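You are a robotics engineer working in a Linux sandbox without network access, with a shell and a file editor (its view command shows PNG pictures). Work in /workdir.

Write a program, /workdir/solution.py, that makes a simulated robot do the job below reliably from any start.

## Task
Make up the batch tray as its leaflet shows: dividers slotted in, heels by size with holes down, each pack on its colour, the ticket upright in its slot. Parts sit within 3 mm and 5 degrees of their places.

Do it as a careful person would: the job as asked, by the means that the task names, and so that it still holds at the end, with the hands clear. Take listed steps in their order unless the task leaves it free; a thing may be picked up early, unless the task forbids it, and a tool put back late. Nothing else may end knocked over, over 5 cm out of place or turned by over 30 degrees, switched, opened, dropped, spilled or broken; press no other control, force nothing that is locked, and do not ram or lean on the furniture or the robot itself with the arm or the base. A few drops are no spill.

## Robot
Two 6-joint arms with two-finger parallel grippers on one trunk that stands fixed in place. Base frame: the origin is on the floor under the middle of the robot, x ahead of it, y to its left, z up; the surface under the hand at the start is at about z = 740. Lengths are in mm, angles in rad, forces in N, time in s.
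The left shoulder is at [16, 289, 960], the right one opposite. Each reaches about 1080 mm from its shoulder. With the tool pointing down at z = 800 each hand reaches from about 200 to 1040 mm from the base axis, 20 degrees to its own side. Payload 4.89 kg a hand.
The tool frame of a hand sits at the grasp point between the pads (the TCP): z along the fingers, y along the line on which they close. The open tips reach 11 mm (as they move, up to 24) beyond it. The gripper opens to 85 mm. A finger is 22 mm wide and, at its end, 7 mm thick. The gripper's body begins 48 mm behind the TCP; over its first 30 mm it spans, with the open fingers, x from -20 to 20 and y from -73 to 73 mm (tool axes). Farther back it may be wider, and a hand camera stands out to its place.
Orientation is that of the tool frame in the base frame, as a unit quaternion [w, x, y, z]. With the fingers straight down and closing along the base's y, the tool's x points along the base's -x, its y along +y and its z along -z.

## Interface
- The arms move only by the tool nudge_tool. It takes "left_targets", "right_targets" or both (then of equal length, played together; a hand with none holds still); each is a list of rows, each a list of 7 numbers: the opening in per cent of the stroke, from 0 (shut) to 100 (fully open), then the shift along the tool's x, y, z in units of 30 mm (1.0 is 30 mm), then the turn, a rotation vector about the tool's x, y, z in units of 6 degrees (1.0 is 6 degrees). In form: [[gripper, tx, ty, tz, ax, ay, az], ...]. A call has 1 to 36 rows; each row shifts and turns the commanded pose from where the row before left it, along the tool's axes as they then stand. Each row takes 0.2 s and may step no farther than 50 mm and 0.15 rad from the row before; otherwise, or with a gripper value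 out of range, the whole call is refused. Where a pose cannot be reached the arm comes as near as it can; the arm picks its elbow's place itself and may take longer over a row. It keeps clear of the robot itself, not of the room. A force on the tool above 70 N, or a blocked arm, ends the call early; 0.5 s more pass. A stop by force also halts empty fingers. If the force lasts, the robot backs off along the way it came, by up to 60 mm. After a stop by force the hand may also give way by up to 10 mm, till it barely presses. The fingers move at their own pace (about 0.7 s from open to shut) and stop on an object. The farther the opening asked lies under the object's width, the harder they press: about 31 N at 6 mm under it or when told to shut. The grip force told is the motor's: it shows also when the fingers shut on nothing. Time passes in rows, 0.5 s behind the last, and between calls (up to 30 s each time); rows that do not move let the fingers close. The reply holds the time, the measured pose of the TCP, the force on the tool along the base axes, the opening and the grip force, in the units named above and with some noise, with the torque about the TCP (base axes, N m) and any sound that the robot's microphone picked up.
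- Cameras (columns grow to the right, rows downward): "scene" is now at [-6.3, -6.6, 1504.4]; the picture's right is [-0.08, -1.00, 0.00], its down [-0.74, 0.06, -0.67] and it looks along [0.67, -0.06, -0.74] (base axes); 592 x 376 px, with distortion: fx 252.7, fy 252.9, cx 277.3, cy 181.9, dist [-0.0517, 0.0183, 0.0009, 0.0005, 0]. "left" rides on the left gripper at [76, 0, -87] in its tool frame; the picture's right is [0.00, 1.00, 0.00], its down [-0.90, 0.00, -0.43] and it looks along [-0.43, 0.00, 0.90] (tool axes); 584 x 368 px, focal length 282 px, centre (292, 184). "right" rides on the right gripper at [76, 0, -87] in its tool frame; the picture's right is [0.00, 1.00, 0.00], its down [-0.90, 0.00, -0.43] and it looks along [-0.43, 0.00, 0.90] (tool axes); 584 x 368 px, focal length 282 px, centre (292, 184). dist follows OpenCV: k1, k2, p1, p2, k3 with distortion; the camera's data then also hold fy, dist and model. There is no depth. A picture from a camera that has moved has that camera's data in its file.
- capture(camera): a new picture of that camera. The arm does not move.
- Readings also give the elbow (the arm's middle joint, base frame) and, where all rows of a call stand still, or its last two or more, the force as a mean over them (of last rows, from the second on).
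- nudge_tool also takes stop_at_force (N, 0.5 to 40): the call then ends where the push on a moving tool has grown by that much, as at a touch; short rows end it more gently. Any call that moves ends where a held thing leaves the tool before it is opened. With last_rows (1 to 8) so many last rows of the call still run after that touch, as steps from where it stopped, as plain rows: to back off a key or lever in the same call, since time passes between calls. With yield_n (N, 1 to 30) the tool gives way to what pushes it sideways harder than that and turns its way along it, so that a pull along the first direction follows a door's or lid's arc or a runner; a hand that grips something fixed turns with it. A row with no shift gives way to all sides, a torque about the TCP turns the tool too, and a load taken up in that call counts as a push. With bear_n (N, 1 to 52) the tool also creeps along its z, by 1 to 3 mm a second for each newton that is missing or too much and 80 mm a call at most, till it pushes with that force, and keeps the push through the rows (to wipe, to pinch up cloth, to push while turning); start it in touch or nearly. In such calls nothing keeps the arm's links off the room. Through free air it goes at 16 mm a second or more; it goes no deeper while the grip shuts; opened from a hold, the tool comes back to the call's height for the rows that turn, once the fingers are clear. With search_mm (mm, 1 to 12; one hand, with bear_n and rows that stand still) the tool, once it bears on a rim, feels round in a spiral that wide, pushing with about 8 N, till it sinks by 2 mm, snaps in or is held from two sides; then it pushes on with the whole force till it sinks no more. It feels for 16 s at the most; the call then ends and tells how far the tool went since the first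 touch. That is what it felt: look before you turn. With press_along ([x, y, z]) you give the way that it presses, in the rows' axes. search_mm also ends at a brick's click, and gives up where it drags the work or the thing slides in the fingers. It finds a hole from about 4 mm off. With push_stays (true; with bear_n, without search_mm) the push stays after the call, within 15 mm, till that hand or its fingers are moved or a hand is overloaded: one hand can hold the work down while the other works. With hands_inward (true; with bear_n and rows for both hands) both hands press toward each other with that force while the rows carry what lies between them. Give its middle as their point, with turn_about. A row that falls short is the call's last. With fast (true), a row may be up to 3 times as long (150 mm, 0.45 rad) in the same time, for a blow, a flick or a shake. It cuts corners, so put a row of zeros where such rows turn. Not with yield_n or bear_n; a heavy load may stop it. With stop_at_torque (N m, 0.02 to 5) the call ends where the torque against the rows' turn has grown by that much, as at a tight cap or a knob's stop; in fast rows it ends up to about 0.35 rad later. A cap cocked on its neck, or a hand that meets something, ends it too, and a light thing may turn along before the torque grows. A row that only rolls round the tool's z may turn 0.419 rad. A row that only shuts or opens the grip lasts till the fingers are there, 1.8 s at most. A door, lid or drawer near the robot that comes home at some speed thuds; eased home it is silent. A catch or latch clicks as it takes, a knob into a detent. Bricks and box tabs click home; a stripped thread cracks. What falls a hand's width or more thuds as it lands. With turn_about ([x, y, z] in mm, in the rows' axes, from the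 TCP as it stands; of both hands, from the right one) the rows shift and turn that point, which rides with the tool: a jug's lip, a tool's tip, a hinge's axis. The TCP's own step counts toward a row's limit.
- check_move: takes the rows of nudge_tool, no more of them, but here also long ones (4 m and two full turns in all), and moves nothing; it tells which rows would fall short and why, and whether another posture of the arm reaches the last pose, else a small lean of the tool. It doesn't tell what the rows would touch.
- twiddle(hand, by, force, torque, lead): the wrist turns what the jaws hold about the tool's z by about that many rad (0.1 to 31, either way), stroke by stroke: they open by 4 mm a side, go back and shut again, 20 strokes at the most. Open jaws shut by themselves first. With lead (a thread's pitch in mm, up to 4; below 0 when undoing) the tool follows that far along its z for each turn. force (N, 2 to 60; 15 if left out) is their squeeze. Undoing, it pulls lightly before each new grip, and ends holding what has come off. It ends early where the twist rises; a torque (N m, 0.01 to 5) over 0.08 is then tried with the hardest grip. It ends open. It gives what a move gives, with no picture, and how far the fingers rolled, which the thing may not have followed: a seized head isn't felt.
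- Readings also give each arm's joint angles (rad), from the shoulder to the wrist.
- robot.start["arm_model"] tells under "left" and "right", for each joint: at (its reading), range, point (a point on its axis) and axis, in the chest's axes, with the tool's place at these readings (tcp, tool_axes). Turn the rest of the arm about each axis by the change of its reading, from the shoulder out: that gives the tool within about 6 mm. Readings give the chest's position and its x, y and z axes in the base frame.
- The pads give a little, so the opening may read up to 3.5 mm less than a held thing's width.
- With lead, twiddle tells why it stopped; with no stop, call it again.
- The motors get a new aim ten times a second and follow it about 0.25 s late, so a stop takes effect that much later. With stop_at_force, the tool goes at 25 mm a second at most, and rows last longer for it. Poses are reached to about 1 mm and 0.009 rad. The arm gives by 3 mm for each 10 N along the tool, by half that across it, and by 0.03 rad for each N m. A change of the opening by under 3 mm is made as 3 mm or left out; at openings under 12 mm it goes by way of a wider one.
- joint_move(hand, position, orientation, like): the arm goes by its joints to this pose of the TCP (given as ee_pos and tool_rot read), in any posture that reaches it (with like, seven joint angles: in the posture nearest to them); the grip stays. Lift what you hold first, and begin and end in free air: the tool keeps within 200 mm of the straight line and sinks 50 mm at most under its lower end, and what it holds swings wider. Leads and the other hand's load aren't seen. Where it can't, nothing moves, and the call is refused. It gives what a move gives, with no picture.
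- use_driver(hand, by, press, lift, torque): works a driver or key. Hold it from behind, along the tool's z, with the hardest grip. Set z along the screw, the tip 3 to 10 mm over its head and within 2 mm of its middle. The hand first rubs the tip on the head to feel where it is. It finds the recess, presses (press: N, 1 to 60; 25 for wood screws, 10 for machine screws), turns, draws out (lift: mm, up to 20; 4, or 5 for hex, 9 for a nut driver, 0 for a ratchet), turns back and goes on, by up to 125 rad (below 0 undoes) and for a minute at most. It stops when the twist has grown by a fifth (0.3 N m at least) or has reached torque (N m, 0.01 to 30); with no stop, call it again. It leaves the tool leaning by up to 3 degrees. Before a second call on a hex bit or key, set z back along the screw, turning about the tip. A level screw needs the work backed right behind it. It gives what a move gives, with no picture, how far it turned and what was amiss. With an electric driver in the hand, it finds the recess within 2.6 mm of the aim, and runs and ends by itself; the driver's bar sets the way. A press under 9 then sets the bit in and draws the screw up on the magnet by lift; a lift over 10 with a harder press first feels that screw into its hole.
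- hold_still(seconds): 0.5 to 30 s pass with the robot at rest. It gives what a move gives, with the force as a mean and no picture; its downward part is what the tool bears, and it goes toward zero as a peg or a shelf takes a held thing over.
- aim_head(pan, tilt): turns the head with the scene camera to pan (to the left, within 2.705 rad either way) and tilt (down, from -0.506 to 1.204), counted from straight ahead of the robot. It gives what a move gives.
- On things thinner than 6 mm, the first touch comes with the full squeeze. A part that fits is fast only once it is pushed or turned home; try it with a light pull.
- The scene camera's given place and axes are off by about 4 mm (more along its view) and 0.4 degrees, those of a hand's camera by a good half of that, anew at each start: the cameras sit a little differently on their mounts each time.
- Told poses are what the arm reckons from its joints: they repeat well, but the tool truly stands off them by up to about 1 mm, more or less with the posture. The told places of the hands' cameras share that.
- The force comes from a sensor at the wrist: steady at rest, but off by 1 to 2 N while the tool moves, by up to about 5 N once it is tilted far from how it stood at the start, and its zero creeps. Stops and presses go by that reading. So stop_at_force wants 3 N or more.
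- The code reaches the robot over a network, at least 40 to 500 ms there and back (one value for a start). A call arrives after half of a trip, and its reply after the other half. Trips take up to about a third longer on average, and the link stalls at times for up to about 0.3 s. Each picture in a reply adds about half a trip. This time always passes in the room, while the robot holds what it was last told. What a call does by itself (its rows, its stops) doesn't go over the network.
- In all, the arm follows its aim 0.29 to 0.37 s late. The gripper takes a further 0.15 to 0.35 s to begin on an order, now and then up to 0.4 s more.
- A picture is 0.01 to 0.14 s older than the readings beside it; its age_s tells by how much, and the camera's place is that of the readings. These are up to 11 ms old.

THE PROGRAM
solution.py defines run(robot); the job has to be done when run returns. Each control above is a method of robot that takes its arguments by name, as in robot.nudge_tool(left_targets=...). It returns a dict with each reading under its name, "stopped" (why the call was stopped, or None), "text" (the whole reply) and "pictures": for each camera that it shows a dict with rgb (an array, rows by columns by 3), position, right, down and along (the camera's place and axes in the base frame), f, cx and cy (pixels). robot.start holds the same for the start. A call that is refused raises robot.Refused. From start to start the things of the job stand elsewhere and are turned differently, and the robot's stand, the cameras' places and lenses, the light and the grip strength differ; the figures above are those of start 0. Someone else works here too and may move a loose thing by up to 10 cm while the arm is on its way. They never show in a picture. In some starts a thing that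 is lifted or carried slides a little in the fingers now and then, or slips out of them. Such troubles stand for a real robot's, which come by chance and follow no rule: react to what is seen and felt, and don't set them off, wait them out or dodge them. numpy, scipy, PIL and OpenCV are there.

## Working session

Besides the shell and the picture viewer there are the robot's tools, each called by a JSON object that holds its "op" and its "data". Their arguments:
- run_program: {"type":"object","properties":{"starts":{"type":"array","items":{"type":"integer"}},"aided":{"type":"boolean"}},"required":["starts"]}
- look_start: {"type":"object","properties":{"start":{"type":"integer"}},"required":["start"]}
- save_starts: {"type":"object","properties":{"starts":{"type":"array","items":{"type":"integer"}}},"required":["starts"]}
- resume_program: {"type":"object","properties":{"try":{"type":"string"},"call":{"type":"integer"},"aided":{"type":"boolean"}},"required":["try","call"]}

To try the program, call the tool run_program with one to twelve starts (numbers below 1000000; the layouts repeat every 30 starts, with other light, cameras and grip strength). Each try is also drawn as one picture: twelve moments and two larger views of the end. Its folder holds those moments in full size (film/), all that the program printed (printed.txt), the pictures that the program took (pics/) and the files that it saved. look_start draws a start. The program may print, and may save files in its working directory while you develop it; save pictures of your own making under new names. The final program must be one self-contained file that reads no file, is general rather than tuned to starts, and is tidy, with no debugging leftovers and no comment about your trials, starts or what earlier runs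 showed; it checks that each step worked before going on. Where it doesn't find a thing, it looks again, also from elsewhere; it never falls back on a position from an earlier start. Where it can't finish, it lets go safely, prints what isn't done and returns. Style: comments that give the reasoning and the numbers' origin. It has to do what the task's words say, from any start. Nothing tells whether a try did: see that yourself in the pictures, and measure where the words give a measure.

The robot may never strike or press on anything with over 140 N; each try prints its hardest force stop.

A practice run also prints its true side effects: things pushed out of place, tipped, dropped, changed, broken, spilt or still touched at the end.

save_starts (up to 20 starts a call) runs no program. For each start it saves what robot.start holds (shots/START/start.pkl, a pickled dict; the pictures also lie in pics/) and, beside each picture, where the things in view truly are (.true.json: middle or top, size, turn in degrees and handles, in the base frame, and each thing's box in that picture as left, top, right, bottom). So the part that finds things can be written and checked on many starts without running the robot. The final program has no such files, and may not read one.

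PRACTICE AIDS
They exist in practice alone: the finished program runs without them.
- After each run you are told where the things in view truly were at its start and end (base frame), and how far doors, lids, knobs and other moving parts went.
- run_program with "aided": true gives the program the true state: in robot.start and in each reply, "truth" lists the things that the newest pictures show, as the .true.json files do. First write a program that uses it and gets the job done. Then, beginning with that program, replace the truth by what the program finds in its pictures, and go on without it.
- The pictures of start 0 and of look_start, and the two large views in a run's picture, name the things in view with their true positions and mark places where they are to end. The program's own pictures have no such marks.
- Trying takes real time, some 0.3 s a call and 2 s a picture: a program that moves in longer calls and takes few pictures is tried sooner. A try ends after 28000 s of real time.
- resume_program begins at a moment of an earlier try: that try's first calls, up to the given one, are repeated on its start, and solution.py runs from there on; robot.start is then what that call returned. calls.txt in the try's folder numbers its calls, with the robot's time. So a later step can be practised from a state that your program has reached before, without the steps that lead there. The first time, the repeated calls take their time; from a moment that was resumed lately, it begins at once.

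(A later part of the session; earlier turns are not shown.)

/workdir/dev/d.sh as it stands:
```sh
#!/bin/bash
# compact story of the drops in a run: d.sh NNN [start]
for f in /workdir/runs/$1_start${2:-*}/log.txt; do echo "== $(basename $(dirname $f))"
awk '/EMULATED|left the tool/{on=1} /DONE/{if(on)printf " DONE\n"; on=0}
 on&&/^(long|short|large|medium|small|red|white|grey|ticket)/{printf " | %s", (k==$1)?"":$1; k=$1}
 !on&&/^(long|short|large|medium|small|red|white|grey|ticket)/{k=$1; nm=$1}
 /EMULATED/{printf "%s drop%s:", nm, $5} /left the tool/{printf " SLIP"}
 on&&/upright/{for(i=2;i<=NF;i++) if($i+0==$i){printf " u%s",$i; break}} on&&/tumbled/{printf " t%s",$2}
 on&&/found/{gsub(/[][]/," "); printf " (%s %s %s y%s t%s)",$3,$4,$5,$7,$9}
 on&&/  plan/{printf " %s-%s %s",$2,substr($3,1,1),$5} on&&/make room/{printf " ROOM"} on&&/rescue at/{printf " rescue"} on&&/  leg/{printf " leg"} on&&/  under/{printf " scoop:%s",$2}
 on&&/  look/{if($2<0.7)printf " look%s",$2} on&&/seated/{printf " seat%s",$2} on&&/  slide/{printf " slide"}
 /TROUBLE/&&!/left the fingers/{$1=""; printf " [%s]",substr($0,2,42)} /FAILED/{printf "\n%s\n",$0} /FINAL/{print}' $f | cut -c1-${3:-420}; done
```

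```bash
cd /workdir && cp dev/solution_073.py solution.py; dev/d.sh 074
```

```text
== 074_start3042
long drop0: u0.88 (-0.1 0.5 0. y0.1 t0) |  Plan-l 4.7 seat-0.1 DONE
long drop3: u0.58 t0.9 (-0.2 -0.3 0.4 y-0.2 t0) |  Plan-l 4.6 seat-0.9 DONE
short drop3: u0.29 t0.96 (-1.1 0.3 0.8 y-0.3 t0) |  Plan-l 4.3 seat-1.1 DONE
short drop2: u0.96 (-0.1 0.6 0. y0.2 t0) |  Plan-l 20.4 seat-0.7 DONE
FINAL [] [0.1 0.4 0.3 0. ]
== 074_start3050
long drop1: u0.65 t0.97 (-0.2 0.2 -0.4 y-0.2 t120) |  Relay-l 17.8 seat3.2 seat3.3 u0.87 (-0.2 -0.2 0. y0.3 t0) |  Plan-l 4.0 seat-0.1 DONE
long drop2: u0.61 t0.97 (0. -0.5 -0.4 y0.3 t104) |  Relay-l 15.2 seat13.4 seat2.6 u0.79 t0.82 (0.7 -0.8 0. y-0.4 t0) |  Plan-r 4.6 seat-0.5 DONE
short drop3: u0.24 t0.97 (-0.1 -0.5 0.6 y0.2 t0) |  Plan-l 3.6 SLIP u0.29 t0.93 (-1.2 0.4 1. y0.1 t0) |  Plan-l 3.8 seat-0.8 DONE
short drop2: u0.94 (-0. -0.3 0. y-179.6 t0) |  Plan-l 4.8 seat-0.0 DONE
FINAL [] [0.3 0.3 0.3 0.2]
== 074_start3051
long drop3: u0.43 t0.96 (-0. 0.3 0.2 y-0.4 t90) |  Relay-l 18.2 seat-0.0 DONE
long drop3: u0.61 t0.97 (-0.4 0.1 0. y-0.2 t101) |  Relay-l 16.6 seat-1.1 DONE
short drop2: u0.0 t0.96 (0.3 -0. -0.2 y-180.0 t90) |  Relay-r 17.0 seat-0.7 DONE
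short drop2: u0.95 (0.5 -0.1 0. y-0.2 t0) |  [there is no way to take the short divider] u0.96 (0.5 -0.2 0. y-0.2 t0) |  [there is no way to take the short divider] u0.96 (0.1 0.2 0. y-0.1 t0) |  [there is no way to take the short divider] u0.97 (0.7 0.2 0. y-0.2 t0) |  [there is no way to take the short divider] u0.96 (0.4 0.1 0. y-0.2 t0) |  [there is no way to take the short divider] u0.97 (-0.4 -0.1 0. y179.9 t0)
FAILED the short divider would not go into its place Traceback (most recent call last):
== 074_start3053
long drop1: u0.63 t0.84 (-0.1 -0.6 0.2 y-0.4 t59) |  Relay-l 23.1 seat0.1 DONE
long drop2: u0.6 t0.92 (-0.1 0.1 1.1 y0.4 t52) |  Relay-l 17.6 seat-0.0 DONE
short drop3: u0.0 t0.97 (0.4 0.7 0.2 y180.0 t0) |  Plan-l 5.0 seat-0.9 DONE
short drop1: u0.98 (-0.8 -0.4 0. y-0.1 t0) |  Plan-l 3.8 seat-0.1 DONE
FINAL [] [0.2 0.2 0.4 0.2]
```

```bash
cd /workdir && ls && wc -l src/*.py solution.py && cat build.sh && diff <(cat dev/solution_073.py) solution.py | head -5; ls runs | tail -20
```

```text
__pycache__
build.sh
dev
heel_print.pickle
montage.py
old
pics
runs
shapes.pickle
shots
show.py
solution.py
src
start0
t24.py
t25.py
t26.py
t27.py
t28.py
t29.py
t30.py
t31.py
t32.py
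t33.py
t34.py
t35.py
t36.py
t37.py
t38.py
t39.py
t40.py
truth.py
v
    81 src/1_head.py
   313 src/2_shapes.py
   347 src/3_vision.py
   183 src/4_arms.py
   274 src/5_scene.py
   484 src/6_plan.py
   684 src/7_job.py
  2322 solution.py
  4688 total
#!/bin/bash
# dev build by default; "final" strips the development lines
cd /workdir
if [ "$1" = final ]; then cat src/[1-9]*.py | grep -v '#DEV$' > solution.py; else cat src/[1-9]*.py dev/log.py > solution.py; fi
python3 -m py_compile solution.py && wc -l solution.py
072_start3023
072_start3037
072_start3041
072_start3042
072_start3044
072_start3049
073_start3050
073_start3051
073_start3052
073_start3053
073_start3054
073_start3055
073_start3056
073_start3057
073_start3058
073_start3059
074_start3042
074_start3050
074_start3051
074_start3053
```

```bash
cd /workdir && cat src/6_plan.py
```

```text
# --------------------------------------------------------------------------------- planning

HOVER = 75.0        # from this far over its grasp a part lies in the middle of the hand's picture
# A part is carried this far over other things, for it would push the light tray along unfelt. In the
# fingers, a heel can sink by 6 mm and swing by 20 degrees, and the ticket sink by its grasp's whole depth.
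CLEARANCE = 26.0
RELEASE = 2.0       # the fingers open this much beyond a part's width to let it go
MOST_FALL = 9.0     # where the fingers do not fit beside a heel or pack, it may be let go this far up
MOST_SLANT = 58 * DEG       # beyond this the gripper's body comes down to the bench
RELAY_POINT = (580.0, 0.0, 930.0)       # between the arms, 160 mm over the tray
RELAY_GAP = 55.0    # along a divider that both hands hold; their linkages are 40 mm wide
# To scoop the fallen ticket up, the open fingers come at 45 degrees and this far below their grasp: the
# upper one then passes 7 mm over it, and the lower one 5 mm under its overhanging top.
SCOOP_OPENING, SCOOP_DROP = 42, 34.0


@functools.cache
def hand_points(opening):
    """Points all over the fingers, the gripper and its camera."""
    return np.concatenate([np.linspace(a, b, 12) for body in finger_bodies(opening) + HAND_BODIES
                           for a, b in itertools.combinations(body, 2)])


def tool_at(tips, yaw, width, lean=0.0, roll=0.0):
    """The tool's pose with the middle between its finger tips at that point."""
    return flat(*tips, yaw) @ frame(turn=(roll, 0, 0)) @ pitched(lean) @ DOWN @ frame((0, 0, -tip_reach(width)))


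def hovering(tool):
    """Straight back along the fingers, which costs no reach when they lean outward."""
    return tool @ frame((0, 0, -HOVER))


def scooping(card, grasp):
    """The tool's pose with the fallen ticket in its grasp, once that is tipped up about its foot."""
    return card @ TICKET_ON_CARD @ frame(turn=(-np.pi / 4, 0, 0)) @ grasp.take


# take and hold are the tool's pose in the part's frame before and after the fingers shut; gap is the
# least room between the open fingers and the part.
Grasp = collections.namedtuple("Grasp", "price take hold width gap")
Plan = collections.namedtuple("Plan", "price hand grasp goal")
Relay = collections.namedtuple("Relay", "price hand grasp goal onward")


def by_price(options):
    return sorted(options, key=lambda option: option[0])


def pack_section(kind, x):
    """Middle, direction and width of a pack's arc at x."""
    ring = along(np.r_[kind.outline, kind.outline[:1]], 0.25)[0]
    yaw = -np.arcsin(x / 125.0)     # the radius of its middle line
    on_line = ring[np.abs(apply(inverse(flat(x, 0, 0, yaw)), at_height(ring, 0))[:, 0]) < 0.3]
    near, far = on_line[on_line[:, 1].argmin()], on_line[on_line[:, 1].argmax()]
    return *(near + far) / 2, yaw, np.linalg.norm(far - near)


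def grip_spots(kind, lifting):
    """Where a part can be gripped: x, y, the direction of the pads, width, top, depth and price."""
    if kind.family == "heel":
        length, width, height = HEEL_SIZE[kind.name]
        x = HEEL_WIDEST * length - 2        # the straight flanks lie in front of the widest place
        # A heel is widest at its top, so 7 mm of it are enough, and the fingers stay out of its cell.
        return [(x, 0, 0, width, height + HEEL_SLOPE * x, 7, 0),
                (0, 0, np.pi / 2, length, height - HEEL_SLOPE * length / 2, 5, 8)]
    if kind.family == "pack":
        # Held off its middle, it swings down by 20 degrees once it is lifted.
        return [(*pack_section(kind, x), PACK_HEIGHT, 7, abs(x) / 1.5) for x in ((0,) if lifting else (0, -28, 28))]
    if kind.family == "divider":
        # Clear of the notches, and of the long dividers that a short one crosses.
        xs = (-12, 22, -46, 56, -105, 100, -145, 145) if kind.name == "long" else (0, -16, 16, -64, 64, -102, 102)
        return [(x, 0, 0, DIVIDER_THICKNESS, DIVIDER_HEIGHT, 15, abs(x - xs[0]) / 4) for x in xs]
    # As deep as leaves the finger tips 13 mm over its slot.
    return [(x, 0, 0, TICKET_SIZE[1], TICKET_SIZE[2], 26, abs(x) / 5) for x in (0, -18, 18)]


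@functools.cache
def grasps(kind, lifting=True):
    """The ways to take a part, the plainest first.

    A lean about the line on which the fingers close gains reach and leaves the pads upright. A roll
    across it is for what cannot be reached otherwise: one finger then stands higher than the other.
    """
    found = []
    rolls = [0] if kind.family == "divider" else range(-20, 21, 4)
    spots = [spot + (3.0,) for spot in grip_spots(kind, lifting)]
    if kind is not TICKET:      # for tight places: only with the fingers' thin ends, and with less room beside the part
        spots += [(*spot[:5], 5 if kind.faces else 4, spot[6] + 16, 1.5) for spot in grip_spots(kind, lifting)]
    for spot, flip, lean, roll in itertools.product(spots, (0, np.pi), range(-42, 43, 7), rolls):
        x, y, yaw, width, top, depth, price, gap = spot
        price += abs(lean) / 3 + abs(roll) * 2
        lean, roll = lean * DEG, roll * DEG
        step = width / 2 * np.sin(abs(roll))
        z = max(top - depth - step, 1 + 11 * np.sin(abs(lean)) + step + 7 * np.sin(abs(roll)))
        if kind is TICKET:
            # The pads tip the ticket to their own slant, over the edge of its stand's 30 mm foot.
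            hold = tool_at((x, y, z), yaw + flip, width, lean)
            edge = frame((0, -15 * np.sign(roll), -kind.rest))
            take = edge @ frame(turn=(roll, 0, 0)) @ inverse(edge) @ hold
            found.append(Grasp(price, take, hold, width, 8 + (top + kind.rest) * np.sin(abs(roll))))
        elif z + step < top - 3.5:
            # A pack gives 2.2 mm more on its bulging side, so the grip's middle lies toward the hollow one.
            aside = 1.1 * (kind.family == "pack")
            hold = tool_at((x, y - aside, z), yaw + flip, width, lean, roll)
            found.append(Grasp(price, hold, hold, width, gap + aside + step))
    return by_price(found)


def edge_grasps(kind, side):
    """The ways to take a divider by its two long edges when its side +y or -y is up."""
    lying, found = kind.middle @ frame(turn=(-side * np.pi / 2, 0, 0)), []
    xs = np.linspace(-1, 1, 19) * (kind.half_length - 10)
    for x, flip, lean, beyond in itertools.product(xs, (0, np.pi), (0, -12, 12, -24, 24), (3, -0.3, -1.3)):
        z = -DIVIDER_THICKNESS / 2 - beyond + 11 * np.sin(abs(lean) * DEG)
        hold = lying @ tool_at((x, 0, z), flip, DIVIDER_HEIGHT, lean * DEG)
        found.append(Grasp(abs(x) / 15 + abs(lean) / 2 + 2 * (3 - beyond), hold, hold, DIVIDER_HEIGHT, 2.5))
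    return by_price(found)


def heel_top(kind):
    return frame((0, 0, HEEL_SIZE[kind.name][2]), (0, -np.arctan(HEEL_SLOPE), 0))


def holes_up(kind):
    """The pose of a heel that rests on its top, against the ground under it."""
    return frame(turn=(np.pi, 0, 0)) @ inverse(heel_top(kind))


def tipped(kind, grasp, angle):
    """A heel tipped up over the edge of its underside, so that the hand in that grasp stands more upright."""
    axis = np.cross((0, 0, 1), grasp.hold[:3, 2]) + 1e-9
    turn = frame(turn=angle * axis / np.linalg.norm(axis))
    edge = kind.body[apply(turn, kind.body)[:, 2].argmin()]
    return frame(edge) @ turn @ frame(-edge)


@functools.cache
def all_round_grasps(kind):
    """The ways to take a heel that has turned over: across it, along it or by its faces."""
    length, width, height = HEEL_SIZE[kind.name]
    found = []
    for (price, yaw, span), flip, lean, shallow in itertools.product(
            ((0, 0, width - 1), (8, 90, length - 1)), (0, 180), np.arange(-110, 111, 5) * DEG, (0, 5)):
        # Leaning fingers go on past the middle, so that the pads lie over it.
        tips = (-8 * np.sin(lean), 0, 1.5 + shallow + 11 * abs(np.sin(lean)))
        found.append((price + shallow + 10 * abs(lean), flat(0, 0, 0, (yaw + flip) * DEG) @ tool_at(tips, 0, span, lean), span))
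    for yaw, roll in itertools.product(np.arange(0, 360, 15) * DEG, (1, -1)):
        # The pads meet the wedge where it is thickest under them.
        reach = apply(flat(0, 0, 0, yaw), corners((-11, 11), (-6 * roll, -width / 2 * roll), (0,)))
        span = height + HEEL_SLOPE * reach[:, 0].max()
        found.append((6, flat(0, 0, 0, yaw) @ tool_at((0, -6 * roll, span / 2), 0, span, roll=roll * np.pi / 2), span))
    return by_price(Grasp(price, *2 * [inverse(holes_up(kind)) @ tool], span, 3.0) for price, tool, span in found)


def scoop_grasps():
    """The ways to take the fallen ticket.

    The fingers aim 16 mm deep, which keeps the lower one off the bench. The ticket clings to that one
    where it was first touched, some 8 mm from its top, and its foot slides away by the rest.
    """
    _, width, height = TICKET_SIZE
    return [Grasp(abs(x) / 5 + abs(lean) / 3, *(tool_at((x, 0, height - depth), flip, width, lean * DEG) for depth in (16, 8)), width, 0)
            for x, flip, lean in itertools.product((0, -18, 18), (0, np.pi), range(-28, 29, 7))]


def presses(kind, pose):
    """The ways to set the finger tips on a part's top to slide it: apart if it lies level, or else together."""
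    if kind.family == "heel":
        spots, yaws, opening = [(0, heel_top(kind))], (0, 180), HEEL_SIZE[kind.name][1] - 20
    else:
        spots, yaws, opening = [(0, frame((0, 0, kind.height)))], range(0, 360, 45), 26
        if not is_level(pose):
            # Pressed at its lowest place, it does not drag along what it rests on.
            rim = at_height(grown(kind.outline, -4.0), kind.height)
            heights = apply(pose, rim)[:, 2]
            lowest = rim[heights < heights.min() + 1.5].mean(0)
            spots = [(20 * (1 - share), frame(lowest * (share, share, 1))) for share in (1, 0.7, 0.35, 0)]
    opening, found = opening * is_level(pose), []
    tips = corners((-11, 11), (-opening / 2 - 7, opening / 2 + 7), (tip_reach(opening),))
    for (price, top), yaw, lean in itertools.product(spots, yaws, range(-42, 43, 7)):
        tool = tool_at((0, 0, 0), yaw * DEG, opening, lean * DEG)
        if not is_level(pose):
            tool = inverse(pose @ top) @ flat(*(pose @ top)[:3, 3], yaw_of(pose)) @ tool
        # The fingers touch with whatever of their tips comes first.
        ends = apply(tool, tips)
        hold = top @ frame(-ends[ends[:, 2] < ends[:, 2].min() + 0.8].mean(0)) @ tool
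        found.append(Grasp(price + abs(lean) / 3, hold, hold, opening, 0))
    return by_price(found)


class Planner:
    """Chooses hand and grasp for one part among the things as they now stand. Prices are about in mm of error risked."""

    def __init__(self, scene, part):
        self.scene, self.part, self.kind = scene, part, part.kind
        self.relief = scene.relief(without=part)

    def fits(self, tool, opening):
        return self.relief.lift_needed(tool, hand_points(round(opening))) <= 0.5

    def opening(self, grasp, tool):
        """The widest opening, up to 6 mm a side more than needed, from which the fingers shut on the part alone."""
        widths = [grasp.width + 1] + [min(STROKE, grasp.width + 2 * (grasp.gap + spare)) for spare in (0, 2, 4, 6)]
        free = list(itertools.takewhile(lambda width: self.fits(tool, width), widths))[1:]
        return min(free[::-1], key=lambda width: self.doubt(tool, width), default=None)

    def doubt(self, tool, opening):
        return self.scene.surroundings.doubt(tool, hand_points(round(opening))[::2])

    def fall(self, grasp, tool):
        return max(0.0, self.relief.lift_needed(tool, hand_points(round(grasp.width + RELEASE))))

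    def risk(self, tool, opening):
        """The price of perhaps meeting a strange thing, or whatever stopped the hand before."""
        misses = [offset(tool, shunned) / np.repeat([15, 15 * DEG], 3) for shunned in self.part.shunned]
        return 200 * np.sqrt(self.doubt(tool, opening)) + sum(30 * np.exp(-miss @ miss) for miss in misses)

    def strain(self, hand, *tools, spare=0.0):
        """Short reaches and a wrist far from its stops leave room for corrections."""
        price = 0.0
        for tool in tools:
            if tool[2, 2] > -np.cos(MOST_SLANT) or not (posture := Posture(hand, tool)).possible(spare):
                return np.inf
            # The wrist's housing stands out by some 70 mm, and has to stay over the tray.
            if posture.knuckle[2] < BENCH + RIM + 77 and self.scene.surroundings.inland(posture.knuckle) > -70:
                return np.inf
            price = max(price, posture.stretch / 300 + abs(posture.roll) / 2)
        return price

    def price_to_take(self, hand, grasp, pose):
        tool = pose @ grasp.take
        price = grasp.price + self.strain(hand, tool, hovering(tool))
        opening = self.opening(grasp, tool) if price < np.inf else None
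        return price + self.risk(tool, opening) if opening else np.inf

    def price_to_put(self, hand, grasp, goal):
        tool = goal @ grasp.hold
        # In the tray the goal is still to be corrected by sight and touch, and is reached from over the rim.
        price = (self.strain(hand, tool, raised(tool, RIM + CLEARANCE), spare=4)
                 if self.scene.over_tray(goal) else self.strain(hand, tool, hovering(tool)))
        if price < np.inf:
            fall = self.fall(grasp, tool)
            most = MOST_FALL if self.kind.family in ("heel", "pack") else 0.5
            price += fall + self.risk(tool, grasp.width) if fall <= most else np.inf
        return price

    def onward(self, hand, grasp, goals, paid=0.0, limit=np.inf):
        """The cheapest of goals, a list of (price, pose), for a hand that holds the part; None if none is under limit."""
        best = None
        for price, goal in by_price(goals):
            if paid + price >= limit:
                break
            price += paid + self.price_to_put(hand, grasp, goal)
            if price < limit:
                best, limit = Plan(price, hand, grasp, goal), price
        return best

    def cheapest(self, choices, goals_for):
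        """The cheapest plan with one of those grasps and one of the goals that go with it, or None."""
        best, limit = None, np.inf
        for grasp, hand in itertools.product(choices, HANDS):
            if grasp.price < limit and (paid := self.price_to_take(hand, grasp, self.part.pose)) < limit:
                best = self.onward(hand, grasp, goals_for(grasp), paid, limit) or best
                limit = best.price if best else limit
        return best

    def move(self, goals):
        """The cheapest way for one hand to take the part to one of goals, or None."""
        return self.cheapest(grasps(self.kind), lambda grasp: goals)

    def righting(self):
        """For a heel that has turned over: a move that stands it on an edge, from where it settles on its underside.

        It would balance at 72 degrees. From holes up, the hand has to lean by 55 degrees one way and then
        the other; where there is no room for that, the heel is first laid in the open as it is.
        """
        kind, choices = self.kind, all_round_grasps(self.kind)
        places = [place for place in self.scene.resting_places(self.part) if not self.scene.over_tray(place)]
        leaning = [grasp for grasp in choices
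                   if grasp.hold[2, 2] < np.cos(62 * DEG) and (holes_up(kind) @ grasp.hold)[2, 2] < -np.cos(MOST_SLANT)]
        in_the_open = [(20 + min(self.price_to_take(hand, grasp, pose) for grasp in leaning for hand in HANDS), pose)
                       for pose in (place @ holes_up(kind) for place in places)]

        def goals_for(grasp):
            stances = [(price, tipped(kind, grasp, angle * DEG)) for price, angle in ((0, 45), (4, 54), (10, 61))]
            return in_the_open + [(price, place @ stance) for price, stance in stances for place in places]

        return self.cheapest(choices, goals_for)

    def stopovers(self, goals):
        """The resting places from which one hand can go on to one of goals, with the price of that."""
        ways = (self.onward(hand, grasp, goals) for grasp, hand in itertools.product(grasps(self.kind), HANDS))
        ways = list(itertools.islice(filter(None, ways), 16))
        places = [(min((way.price + self.price_to_take(way.hand, way.grasp, place) for way in ways), default=np.inf), place)
                  for place in self.scene.resting_places(self.part)]
        return [place for place in places if place[0] < np.inf]

    def relay(self, goals):
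        """For a divider on its side: one hand takes it by its edges, and the other from that one by its faces.

        A quarter turn would lay one hand on the bench. So each hand turns by an eighth, to its own side.
        """
        side, best, limit = np.sign(self.part.pose[2, 1]), None, np.inf
        for hand, yaw in itertools.product(HANDS, (0, -25, 25)):
            way_round = 0 if side == SIDE[hand] else 180
            station = (flat(*RELAY_POINT, (way_round + yaw) * DEG) @ frame(turn=(side * np.pi / 4, 0, 0))
                       @ inverse(self.kind.middle))
            seconds = [self.onward(OTHER[hand], grasp, goals, grasp.price + self.strain(
                OTHER[hand], station @ grasp.hold, hovering(station @ grasp.hold))) for grasp in grasps(self.kind)]
            seconds = by_price(filter(None, seconds))
            for grasp in edge_grasps(self.kind, side):
                second = next((plan for plan in seconds
                               if abs(plan.grasp.hold[0, 3] - grasp.hold[0, 3]) >= RELAY_GAP), None)
                if second and grasp.price + second.price < limit:
                    price = (second.price + abs(yaw) / 10 + self.strain(hand, station @ grasp.hold)
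                             + self.price_to_take(hand, grasp, self.part.pose))
                    if price < limit:
                        best, limit = Relay(price, hand, grasp, station, second), price
        return best

    def holds(self):
        """The ways to get hold of the part without lifting it, as (price, hand, grasp).

        The finger tips' rubber holds a heel better than the wood under it does. A pack has to be gripped.
        """
        pose = self.part.pose
        if self.kind.family == "pack":
            found = [(self.price_to_take(hand, grasp, pose), hand, grasp)
                     for grasp, hand in itertools.product(grasps(self.kind, lifting=False), HANDS)]
        else:
            found = [(press.price + self.strain(hand, tool, hovering(tool), spare=4) + self.risk(tool, press.width), hand, press)
                     for press, hand in itertools.product(presses(self.kind, pose), HANDS)
                     if self.fits(tool := pose @ press.hold, press.width)]
        return by_price(hold for hold in found if hold[0] < np.inf)

    def slide(self, goal):
        """The cheapest way to slide the part to goal, or None."""
        return next((Plan(price, hand, grasp, goal) for price, hand, grasp in self.holds
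                     if self.strain(hand, goal @ grasp.hold, spare=4) < np.inf
                     and self.fits(goal @ grasp.hold, grasp.width + RELEASE)), None)

    def make_room(self):
        """For a part that the fingers cannot get round: the shortest slide to where they can, or None."""
        kind, pose = self.kind, self.part.pose
        x, y, _ = (pose @ kind.middle)[:3, 3]
        lying = flat(x, y, BENCH + FLOOR * self.scene.over_tray(pose), yaw_of(pose))

        def sunk(shift, turn):
            """How much of it would be in other things, if it lay level there."""
            return np.mean(self.relief.depths(apply(frame(shift) @ lying @ flat(0, 0, 0, turn), kind.body)) > 1)

        shifts = [(x, y, 0) for x, y in itertools.product(range(-60, 61, 4), repeat=2)]
        turns = np.array((0, 22, -22, 45, -45) if is_level(pose) else (0,)) * DEG
        moves = by_price((np.hypot(*shift[:2]) + abs(turn) / DEG / 2, np.array(shift), turn)
                         for shift, turn in itertools.product(shifts, turns))
        plain, fallback = [grasp for grasp in grasps(kind) if grasp.price < 17 and grasp.hold[2, 2] < -0.98], None
        for _, shift, turn in moves:
            if sunk(shift, turn) or max(sunk(t * shift, t * turn) for t in (0.25, 0.5, 0.75)) > sunk(0 * shift, 0) + 0.03:
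                continue
            end = frame(shift) @ lying @ flat(0, 0, 0, turn)
            goal = end @ inverse(lying) @ pose
            if self.scene.surroundings.inland(end[:3, 3]) > 30 and any(
                    self.price_to_take(hand, grasp, end) < 30 for grasp in plain for hand in HANDS):
                if plan := self.slide(goal):
                    return plan
            elif not is_level(pose):        # at least it comes to lie level
                fallback = fallback or self.slide(goal)
        return fallback


class CardPlanner(Planner):
    """Finds the fallen ticket a way to the bench's front edge, and a grasp there."""

    def __init__(self, scene, card):
        super().__init__(scene, card)
        # The toll for sliding it by one cell is 1, and 1 more for each cell of it that is in another thing.
        surroundings = scene.surroundings
        self.cell, self.cells = surroundings.cell, surroundings.cells
        blocked = (self.relief.heights[::self.cell, ::self.cell] > 0) | (surroundings.heights > 0) | surroundings.brink
        outline = (at_height(CARD_OUTLINE, 0) @ card.pose[:3, :3].T)[:, :2] / self.cell + 15
        footprint = cv2.fillConvexPoly(np.zeros((31, 31), np.float32), np.round(outline).astype(np.int32), 1)
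        self.tolls = 1 + cv2.filter2D(blocked.astype(np.float32), -1, cv2.GaussianBlur(footprint, (0, 0), 1.5))

    def tolls_to(self, point):
        """From each cell, the sum of the tolls on the cheapest way to point."""
        total = np.full_like(self.tolls, 1e9)
        total[self.cells(point)] = 0
        for _ in range(max(total.shape)):
            total = np.minimum(total, cv2.erode(total, None) + self.tolls)
        return total

    def touches(self, points):
        return self.relief.depths(points).max() > -0.5 or self.scene.surroundings.doubt(frame(), points) > 0

    def straight_slide(self, goal, freely):
        """A slide on which the hand meets nothing, and if freely, neither does the ticket; or None."""
        for price, hand, press in self.holds:
            start, end = self.part.pose @ press.hold, goal @ press.hold
            if self.strain(hand, end, hovering(end), spare=4) < np.inf:
                dared, top = self.doubt(start, press.width), apply(inverse(press.hold), CARD.upright.points)
                if all(self.strain(hand, tool) < np.inf and self.fits(tool, press.width)
                       and self.doubt(tool, press.width) <= dared and not (freely and self.touches(apply(tool, top)))
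                       for tool in path(hand, start, end, 12.0, 0.15)):
                    return Plan(price, hand, press, goal)
        return None

    def fan(self, longest):
        """Straight shifts in 36 directions, cell by cell, and the cells that they lead to."""
        ways, lengths = np.arange(0, 360, 10) * DEG, np.arange(self.cell, longest, self.cell)
        shifts = np.c_[np.cos(ways), np.sin(ways), 0 * ways][:, None] * lengths[:, None]
        return shifts, self.cells(self.part.pose[:3, 3] + shifts)

    def toward(self, place, longest):
        """The next slide on the way to place, or None."""
        pose, turning = self.part.pose, self.turning_place(place)
        goal = place if abs(wrap(yaw_of(place) - yaw_of(pose))) < 3 * DEG else turning
        if distance(pose, goal) < longest and (plan := self.straight_slide(goal, freely=True)):
            return plan
        shifts, cells = self.fan(longest)
        # Way made now is counted cheaper, and none under 24 mm is tried, so that the slides are few and long.
        totals = np.cumsum(0.8 * self.tolls[cells] - 0.3, 1) + self.tolls_to(turning[:3, 3])[cells]
        plans = (self.straight_slide(frame(shift) @ pose, freely=False)
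                 for shift in shifts[:, 5:].reshape(-1, 3)[np.argsort(totals[:, 5:], None)[:200:4]])
        return next(filter(None, plans), None)

    def pushes(self, shift, toll):
        """The ways to push the ticket's edge with the shut fingers, where it stands at least 4 mm over their tips."""
        pose, fingers = self.part.pose, hand_points(0)
        lane = flat(*pose[:2, 3], BENCH, np.arctan2(shift[1], shift[0]))
        rim, card = apply(inverse(lane) @ pose, CARD.upright.points), Relief().draw([apply(pose, CARD.upright.points)])
        run_up = -8 * lane[:3, 0]
        for aside, yaw, lean in itertools.product((0, -12, 12), (90, 270, 0, 180), range(-42, 43, 14)):
            x, _, z = min(rim[np.abs(rim[:, 1] - aside) < 8], key=lambda point: point[0])
            hold = lane @ tool_at((x - 13, aside, 0), yaw * DEG, 0, lean * DEG)
            lift = 2 + max(self.relief.lift_needed(frame(step) @ hold, fingers) for step in np.linspace(run_up, shift, 9))
            hold = raised(hold, lift)
            take, end = frame(run_up) @ hold, frame(shift) @ hold
            if lift < z - 4 and all(card.lift_needed(take @ frame((0, 0, -back)), fingers) < 0 for back in (0, 15, 30)):
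                price = toll + abs(lean) / 3 + abs(aside) / 4 + lift / 2 + self.risk(take, 0) + self.risk(end, 0)
                grasp = Grasp(price, inverse(pose) @ take, inverse(pose) @ hold, 0, 0)
                for hand in HANDS:
                    yield Plan(price + self.strain(hand, hovering(take), take, end, hovering(end)), hand, grasp, frame(shift) @ pose)

    def shove(self):
        """The push of 52 to 80 mm that best brings the ticket off what it leans on and into the open, or None."""
        shifts, cells = self.fan(82)
        shifts, totals = shifts[:, 12:], (np.cumsum(self.tolls[cells], 1) + 6 * self.tolls[cells])[:, 12:]
        plans = [plan for way, end in enumerate(totals.argmin(1)) for plan in self.pushes(shifts[way, end], totals[way, end] / 20)]
        return next((plan for plan in by_price(plans) if plan.price < np.inf), None)

    @staticmethod
    def turning_place(place):
        """The ticket turns with the fingers only while the bench is under both of their tips."""
        return frame((40, 0, 0)) @ place

    def can_scoop(self, place, plan, spare):
        """Whether all of the hand that comes lower than the ticket stays that far out from the bench's edge."""
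        tool = scooping(place, plan.grasp)
        low = raised(tool, -SCOOP_DROP)
        points = apply(low, hand_points(SCOOP_OPENING))
        return (self.scene.surroundings.inland(points[self.relief.depths(points) > -3]).max() < -spare
                and self.strain(plan.hand, tool, low, hovering(low)) < np.inf)

    def scoops(self, goals):
        """Places over the edge, each with a plan from there to one of goals: first where it lies, if that will do."""
        pose, edge = self.part.pose, self.scene.surroundings.edge
        plans = [self.onward(hand, grasp, goals, grasp.price) for grasp, hand in itertools.product(scoop_grasps(), HANDS)]
        plans, tolls = by_price(filter(None, plans))[:24], self.tolls_to(pose[:3, 3])
        yield from ((pose, plan) for plan in plans if is_level(pose) and self.can_scoop(pose, plan, spare=2.5))
        disc, found = level_grid((0, 0), 48, self.cell, 1).reshape(-1, 3), []
        # Its top has to point out over the edge; it may do so already.
        now = yaw_of(inverse(edge) @ pose)
        yaws = np.r_[np.linspace(-135, -45, 5) * DEG, now]
        for inland, y, yaw in itertools.product((14, 11, 8), range(-450, 451, 30), yaws):
            place, turn = edge @ flat(inland, y, 0, yaw), abs(wrap(yaw - now))
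            turning = self.turning_place(place)[:3, 3]
            if not self.touches(turning + disc):
                # The farther in its middle, the safer it lies. A turn takes one more slide.
                price = tolls[self.cells(turning)] / 5 + abs(y) / 60 - 2 * inland + 12 * (turn > DEG) + 3 * turn
                found += [(price + plan.price, place, plan) for plan in plans]
        yield from ((place, plan) for _, place, plan in by_price(found) if self.can_scoop(place, plan, spare=5))
```

```bash
cd /workdir && sed -n 1,350p src/7_job.py
```

```text
# -------------------------------------------------------------------------------------- job

WORK_AREA = ((750.0, 0.0), (400.0, 660.0))      # middle and half size of the bench within reach
TRAVEL = BENCH + 140.0      # an empty hand at this height is over everything on the bench
PARKED = {hand: flat(450, 520 * SIDE[hand], 1100) @ DOWN for hand in HANDS}
# Of the 3 mm and 5 degrees allowed, 1 mm and 1 degree are kept for the error of sight. A part is
# put closer than that, so that the last inspection does not fail it for a second error of sight.
STILL_GOOD, NEAR_ENOUGH = (2.0, 4 * DEG), (1.6, 2.8 * DEG)
# A slot holds a plate to about a millimetre. Sight, which goes by the plate's top, only has to tell that it is in.
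IN_ITS_SLOT = (2.4, 4 * DEG)
TRAY_SEEN = 0.45    # its model agrees by 0.9, in a glare by 0.6, and where it is not by 0.2
MOST_TRIES = 24     # moves of one part; a fallen ticket alone takes some eight


class Job:
    def __init__(self, robot):
        self.arms, self.scene = Arms(robot), None
        self.tray_lost = False
        self.undone = None      # the steps still to do, once the parts have been found

    # ---- getting about

    @staticmethod
    def overhead(hand, pose):
        return drawn_in(hand, raised(pose, max(0.0, TRAVEL - pose[2, 3])))

    def travel(self, hand, goal):
        """Take an empty hand to goal, over the top of everything."""
        way = [self.overhead(hand, self.arms.aim[hand]), self.overhead(hand, goal), goal]
        if self.arms.move(hand, *way) or np.linalg.norm(self.arms.pose(hand)[:3, 3] - goal[:3, 3]) > 10:
            raise Trouble(f"the {hand} hand did not get where it should")

    def park(self, hand):
        if np.linalg.norm(self.arms.aim[hand][:3, 3] - PARKED[hand][:3, 3]) > 10:
            self.travel(hand, PARKED[hand])

    def feel(self, hand, goal, force=4.0, slow=8.0):
        """Go to goal with a stop at touch, the last slow mm at 5 mm a second. Returns the way left."""
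        left = goal[:3, 3] - self.arms.aim[hand][:3, 3]
        near = frame(-slow * left / max(np.linalg.norm(left), slow)) @ goal
        way = path(hand, self.arms.aim[hand], near, 4.0, 0.03) + path(hand, near, goal, 1.0, 0.01)
        self.arms.play({hand: way}, stop_at_force=force)
        return float(np.linalg.norm(goal[:3, 3] - self.arms.pose(hand)[:3, 3]))

    def withdraw(self, hand):
        """Draw the fingers back along themselves, and open them wide once they are out of the cells."""
        tool = self.arms.aim[hand]
        self.arms.move(hand, tool @ frame((0, 0, -24)), step=8.0)
        self.arms.opening[hand] = STROKE
        self.arms.move(hand, tool @ frame((0, 0, -34)), hovering(tool))

    # ---- looking

    def overview(self, shift=0.0):
        """Six pictures from 430 mm up that take in the bench; shift moves them for a second opinion."""
        views = []
        for x, y, yaw, pitch in ((740, 250, 0, 27), (840, 480, -90, 10), (545, 370, 0, 12)):
            goals = {hand: camera_at((x - abs(shift) / 2, (y + shift) * SIDE[hand], 1170), yaw * SIDE[hand] * DEG, pitch * DEG)
                     for hand in HANDS}
            if min(self.arms.aim[hand][2, 3] for hand in HANDS) < 1000:      # under the leaflets' tops
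                for hand in HANDS:
                    self.park(hand)
            self.arms.move_both(goals)
            views += [self.arms.view(hand) for hand in HANDS]
        return views

    def look_round(self, point, reach, turn=0):
        """Pictures of a point from three sides, by the hand that gets there and sees best."""
        poses = {hand: [] for hand in HANDS}
        for hand, side in itertools.product(poses, (-1, 0, 1)):
            # The bench's far corners can only be seen from farther off.
            options = [(abs(swing - 75) / 10 + (slant - 22) / 4 + farther / 10,
                        camera_on(point, reach + farther, (side * swing + turn) * DEG, slant * DEG))
                       for swing in (75, 50, 25) for slant, farther in ((22, 0), (32, 0), (42, 0), (48, 120))]
            poses[hand] += by_price(option for option in options if Posture(hand, option[1]).possible())[:1]
        hand = min(poses, key=lambda hand: sum(price + 3 * self.arms.spill[hand] - 100 for price, _ in poses[hand])
                   - SIDE[hand] * point[1] / 1000)
        if not poses[hand]:
            raise Trouble("a place to look at is out of reach")
        self.park(OTHER[hand])
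        self.arms.opening[hand] = STROKE
        views = []
        for _, pose in poses[hand]:
            self.travel(hand, pose)
            views.append(self.arms.view(hand))
        return views

    @staticmethod
    def sweep_for_tray(views, model, centre, half):
        sweep = Sweep(views, centre, half, np.hypot(*INSIDE), cell=4.0)
        found = sweep.likeliest(model, frame((0, 0, BENCH)), np.arange(0, 360, 4) * DEG, count=4, most_points=400)
        return best_fit(views, model, found, reaches=(10, 8, 5, 3, 2, 1), least=0.1)

    def set_up(self):
        """Find the tray, correct both cameras' mounts on its prints and find the parts."""
        model = tray_model()
        for shift in (0, -70, 70):
            views, close = self.overview(shift), []
            _, tray = self.sweep_for_tray(views, model, *WORK_AREA)
            for hand in ("right", "left"):
                self.park(OTHER[hand])
                # Turned and slanted differently, so that a mount's shifts and turns can be told apart.
                for yaw, slant in ((-80, 20), (0, 25), (80, 5)):
                    pose = camera_on(tray[:3, 3], 275, yaw * DEG * SIDE[hand], slant * DEG)
                    if Posture(hand, pose).possible():
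                        self.travel(hand, pose)
                        close.append(self.arms.view(hand))
            tray, mounts = calibrate(close, views, model, tray)
            scores = [agreement([view], model, tray) for view in close]
            log('tray', show(tray), mounts, np.array(scores)); _pickle.dump((tray, mounts), open('cal.pickle', 'wb'))  #DEV
            if len(scores) >= 4 and min(scores) > TRAY_SEEN:
                self.scene, self.arms.mount = Scene(tray), mounts
                return self.take_stock(views, close)
        raise Trouble("the tray was not found")

    def take_stock(self, views, close):
        scene, rack = self.scene, Model()
        for name, y in RACK:
            rack.join(DIVIDERS[name].upright, flat(0, y, 0))
        found = Sweep(views + close, *WORK_AREA, 210, cell=3.0).likeliest(
            rack, frame((0, 0, BENCH + DIVIDERS["long"].rest)), np.arange(0, 360, 2) * DEG, count=5, most_points=250)
        score, pose = best_fit(views + close, rack, found, reaches=(8, 5, 3, 2, 1))
        log('rack', score, show(pose))  #DEV
        if score > 0.5:
            scene.rack = raised(pose, BENCH - pose[2, 3])
            for name, y in RACK:
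                part = next(part for part in scene.parts if part.kind is DIVIDERS[name] and part.pose is None)
                scene.settle(part, pose @ flat(0, y, 0))
        sweep = Sweep(views + close, *WORK_AREA, max(kind.half_length for kind in PACKS) + 8)
        for part in scene.parts:
            if part.kind.family != "divider":
                score, pose = scene.find_upright(part, sweep)
                log(' ', part.kind, round(score, 2), show(pose)[[0, 1, 5]] if score else None)  #DEV
                # From so far up, a drawing on a leaflet can pass for a part, so doubtful ones get a closer look.
                if score > SURE + 0.1:
                    scene.settle(part, pose)
                elif score:
                    part.lose(pose[:3, 3])
        for part in scene.parts:
            if part.pose is None:
                self.find(part)
        tray = apply(scene.tray, corners((-168, 168), (-125, 140), (0, RIM)))
        rack = [] if scene.rack is None else [apply(scene.rack, corners((-107, 107), (-55, 55), (0, 15)))]
        scene.surroundings = Surroundings(views, [tray] + rack + [apply(part.pose, part.kind.body) for part in scene.parts])

    def follow_tray(self, views):
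        """Correct the tray's place on pictures that show some of it. Returns False if it is not where it was."""
        scene, turn = self.scene, 0.003 * len(views) ** 2
        score, tray = fit(views, scene.tray_model(), scene.tray, (3, 3, 0, 0, 0, turn), (8, 5, 5, 3, 2, 1), least=0.02)
        log('  tray', round(score, 2), showd(scene.tray, tray)[[0, 1, 5]])  #DEV
        self.tray_lost = score < TRAY_SEEN
        if not self.tray_lost:
            # Dividers are easy to find but have half a millimetre of play, so prints and ribs have the last word.
            scene.move_tray(fit(views, scene.tray_model(dividers=False), tray, (0.5, 0.5, 0, 0, 0, turn), (2, 1, 1))[1])
            log('  fine', showd(tray, scene.tray)[[0, 1, 5]])  #DEV
        return not self.tray_lost

    def find_tray(self):
        """Look for the tray round where it was last, and then all over the bench."""
        scene, near = self.scene, self.scene.tray
        for shift in (0, -70, 70):
            views = self.look_round(near[:3, 3], 360, shift / 4)
            score, tray = self.sweep_for_tray(views, scene.tray_model(), near[:2, 3], 130)
            if score > TRAY_SEEN:
                scene.move_tray(tray)
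                if self.follow_tray(views):
                    return views
            _, near = self.sweep_for_tray(self.overview(shift), scene.tray_model(), *WORK_AREA)
        raise Trouble("the tray is no longer to be seen")

    def sight(self, part, views, centre, half):
        sweep = Sweep(views, centre, half, part.kind.half_length + 45, cell=2.0 if np.max(half) < 200 else 3.0)
        upright = self.scene.find_upright(part, sweep)
        log('  upright', part.kind, round(upright[0], 2), show(upright[1]) if upright[0] else None)  #DEV
        if upright[0] > CERTAIN or self.undone is None:     # before the first step, nothing has fallen
            return upright
        tumbled = self.scene.find_tumbled(part, sweep)
        log('  tumbled', round(tumbled[0], 2), show(tumbled[1]) if tumbled[0] else None)  #DEV
        # With three more ways to move, a tumbled model always fits a little better, also to a part that lies level.
        if upright[0] >= 0.94 * tumbled[0] or upright[0] > LIKELY and np.abs(
                apply(upright[1], part.kind.body) - apply(tumbled[1], part.kind.body)).max() < 5:
            return max(upright[0], tumbled[0]), upright[1]
        return tumbled

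    def find(self, part):
        """Look for a part round where it was last, and then all over the bench."""
        kind, near, doubtful = part.kind, part.near, []
        dump(self, part)  #DEV
        for shift in (0, -70, 70, None):
            if near is not None:
                point = np.r_[near[:2], BENCH + 20]
                # Far enough off to take in the part after a move or a fall of 130 mm.
                score, pose = self.sight(part, self.look_round(point, 260 + 0.7 * kind.half_length, (shift or 0) / 5), point[:2], 130)
                if score > SURE:
                    log('  found', true_error(self.arms, kind, pose))  #DEV
                    return self.scene.settle(part, pose)
                part.ruled_out.append(point)
                doubtful += [(score, pose)] * (score > LIKELY)
            if shift is not None:
                score, pose = self.sight(part, self.overview(shift), *WORK_AREA)
                near = (pose @ kind.middle)[:3, 3] if score else None
        if not doubtful:
            raise Trouble(f"the {kind} was not found")
        # Nothing on the bench fits better, and it is looked at once more before it is taken.
        return self.scene.settle(part, by_score(doubtful)[0][1])

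    def measure(self, part, views, expected):
        """Measure a part on close pictures. Returns False if it is not about there."""
        kind, starts = part.kind, [expected]
        if not is_level(expected):
            spread = (1, 1, 1, 0.02, 0.005, 0.005)
        elif not kind.faces:
            # A pack fits almost as well when slid along its own arc, so the fit starts from several places.
            spread = LYING
            starts = [expected @ flat(x, 0, 0, yaw * DEG) for x in (0, -5, 5) for yaw in (0, -4, 4)]
        elif kind is TICKET and len(views) > 1:
            spread = STANDING
        else:
            # A plate is seen edge on, and only the rack gives its notches a plain background to tell its place along.
            spread = (0 if kind is TICKET or self.scene.over_tray(expected) else 2, 30, 0, 0, 0, 0.02)
            starts = [expected @ flat(0, y, 0) for y in (0, -2, 2)]     # or one of its edges may be taken for the other
        model = kind.model(expected).among(self.scene.relief(without=part))
        score, pose = best_fit(views, model, starts, spread=spread, least=0.15)
        log('  look', round(score, 2), showd(expected, pose)[[0, 1, 5]], true_error(self.arms, kind, pose))  #DEV
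        if score < LIKELY or spread is STANDING and not stands_yellow(views, pose):
            part.lose((expected @ kind.middle)[:3, 3])
        else:
            part.pose = kind.straightened(pose) if spread is STANDING else pose
        return part.pose is not None

    def check(self, part, hand, expected):
        """Measure a part, and the tray with it, on a picture from right over it."""
        kind, view = part.kind, self.arms.view(hand)
        if not self.measure(part, [view], expected):
            raise Trouble(f"the {kind} is not where it should be")
        pose = part.pose
        if self.scene.over_tray(pose):
            before = self.scene.tray
            self.follow_tray([view])
            if kind.faces and is_level(pose):       # its place along is not seen, but it goes with the tray
                pose = pose @ frame(((inverse(pose) @ self.scene.tray @ inverse(before) @ pose)[0, 3], 0, 0))
        self.scene.settle(part, pose)

    def inspect(self):
        """Measure all that is in the tray once more, since a later step may have touched an earlier one's part."""
        views = self.look_round(self.scene.tray[:3, 3], 300)
        if not self.follow_tray(views):
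            views = self.find_tray()
        for part in self.scene.contents():
            self.measure(part, views, part.pose)

    # ---- taking a part

    def hover_over(self, part, plan):
        """Bring the hand over a part and look once more. Returns the tool's pose for the grasp."""
        self.park(OTHER[plan.hand])
        self.arms.opening[plan.hand] = STROKE
        self.travel(plan.hand, hovering(part.pose @ plan.grasp.take))
        expected, missed, part.missed = part.pose, part.missed, None
        try:
            self.check(part, plan.hand, expected)
        except Trouble:
            if missed is None or distance(missed, expected) > 2:
                part.missed = expected
                raise
            # It was missed from here before, and then seen in this very place from three sides.
            self.scene.settle(part, expected)
        return part.pose @ plan.grasp.take

    def approach(self, hand, tool, opening):
        """Set the fingers, which takes three rows, and go down to 40 mm before tool."""
        self.arms.opening[hand] = opening
        self.arms.move(hand, *3 * [hovering(tool)], tool @ frame((0, 0, -40)))

    def seize(self, part, plan):
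        """Grip a part where it lies. Returns its pose."""
        arms, hand, grasp, kind = self.arms, plan.hand, plan.grasp, part.kind
        planned, planner = part.pose @ grasp.take, Planner(self.scene, part)
        tool = self.hover_over(part, plan)
        pose, opening = part.pose, Planner(self.scene, part).opening(grasp, tool)
        if opening is None and within(planned, tool, NEAR_ENOUGH):      # a tight place, where the touch has to decide
            opening = planner.opening(grasp, planned)
        if opening is None:
            raise Trouble(f"there is no room for the fingers at the {kind}")
        self.approach(hand, tool, opening)
        part.lose((pose @ kind.middle)[:3, 3])
        left = self.feel(hand, tool)
        # Beside a divider, a finger may come down on a fallen one. Half of the grasp's depth still holds it.
        if left > (8 if grasp.width == DIVIDER_THICKNESS else 3) or not arms.shut_on(hand, grasp.width):
            log('  failed', left, arms.width(hand), arms.reading[hand + '_ft_force'])  #DEV
            part.shunned.append(tool)
            arms.grip(hand, opening)
            self.withdraw(hand)
            raise Trouble(f"the fingers did not get hold of the {kind}")
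        log('  grip', arms.width(hand), 'of', round(grasp.width, 1), 'opening', round(opening), arms.reading[hand + '_ft_force'])  #DEV
        return pose

    def take(self, part, plan):
        """Grip a part and lift it. Returns the plan, with its grasp as deep as the fingers got."""
        pose, grasp = self.seize(part, plan), plan.grasp
        part.slides, tool = 0, self.arms.aim[plan.hand]
        hold = grasp.hold @ frame((0, 0, offset(pose @ grasp.take, tool)[2]))
        log('  short by', showd(grasp.hold, hold)[2].round(1))  #DEV
        # Straight up, but the ticket has to leave its stand along its own upright.
        way_out = (tool @ inverse(hold))[:3, 2] if part.kind is TICKET else np.array([0, 0, 1])
        self.arms.move(plan.hand, frame(20 * way_out) @ tool, step=6.0)
        return plan._replace(grasp=grasp._replace(hold=hold))

    def carry(self, part, hand, grasp, end):
        """Carry a part to the tool pose end, no higher than what is in the way asks for."""
        start, relief, surroundings = self.arms.aim[hand], self.scene.relief(), self.scene.surroundings
        body = apply(inverse(grasp.hold), part.kind.body)
        whole = np.r_[body, hand_points(round(grasp.width))[::5]]
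        level = raised(start, max(0.0, end[2, 3] - start[2, 3]))
        way = [level] + path(hand, level, end, 10.0, 0.035)
        # Whatever the pictures leave in doubt at either end has been dared already.
        dared = max(surroundings.doubt(pose, whole) for pose in (start, end))
        lifts = [max(CLEARANCE + relief.lift_needed(pose, whole),
                     next((lift for lift in range(0, 90, 15) if surroundings.doubt(raised(pose, lift), whole) <= dared), 90))
                 for pose in way]
        way = [drawn_in(hand, raised(pose, lift)) for pose, lift in zip(way, ndimage.maximum_filter1d(lifts, 7))]
        log('  carry lifts', np.round(ndimage.maximum_filter1d(lifts, 7)[::3]).astype(int))  #DEV
        if self.arms.move(hand, *way[:-1:3], way[-1], step=33.0, turn=0.11):
            raise Trouble(f"the {part.kind} was held up on its way")

    def hand_over(self, part, relay):
        arms, first, second = self.arms, relay.hand, relay.onward
        self.carry(part, first, relay.grasp, relay.goal @ relay.grasp.hold)
        tool = arms.pose(first) @ inverse(relay.grasp.hold) @ second.grasp.hold
        arms.opening[second.hand] = 30.0
        self.travel(second.hand, tool @ frame((0, 0, -100)))
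        arms.move(second.hand, tool @ frame((0, 0, -30)))
        met = self.feel(second.hand, tool) > 3
        log('  relay', met, showd(tool, arms.pose(second.hand)))  #DEV
        if met or not arms.shut_on(second.hand, second.grasp.width):
            arms.grip(second.hand, 30.0)
            self.withdraw(second.hand)
            raise Trouble(f"the {part.kind} could not be handed over")
        arms.let_go(first, 12.0)
        self.withdraw(first)
        self.park(first)

    # ---- putting it down

    def slot_in(self, hand, kind, hold, seat):
        """Bring a plate part way into its slot. Returns its seat as corrected by touch, or None if it does not go in.

        It has about a millimetre of play along itself. So one end goes in first, short of its wall, and
        is pushed up to it; the other end then swings down about the place where it touches.
```

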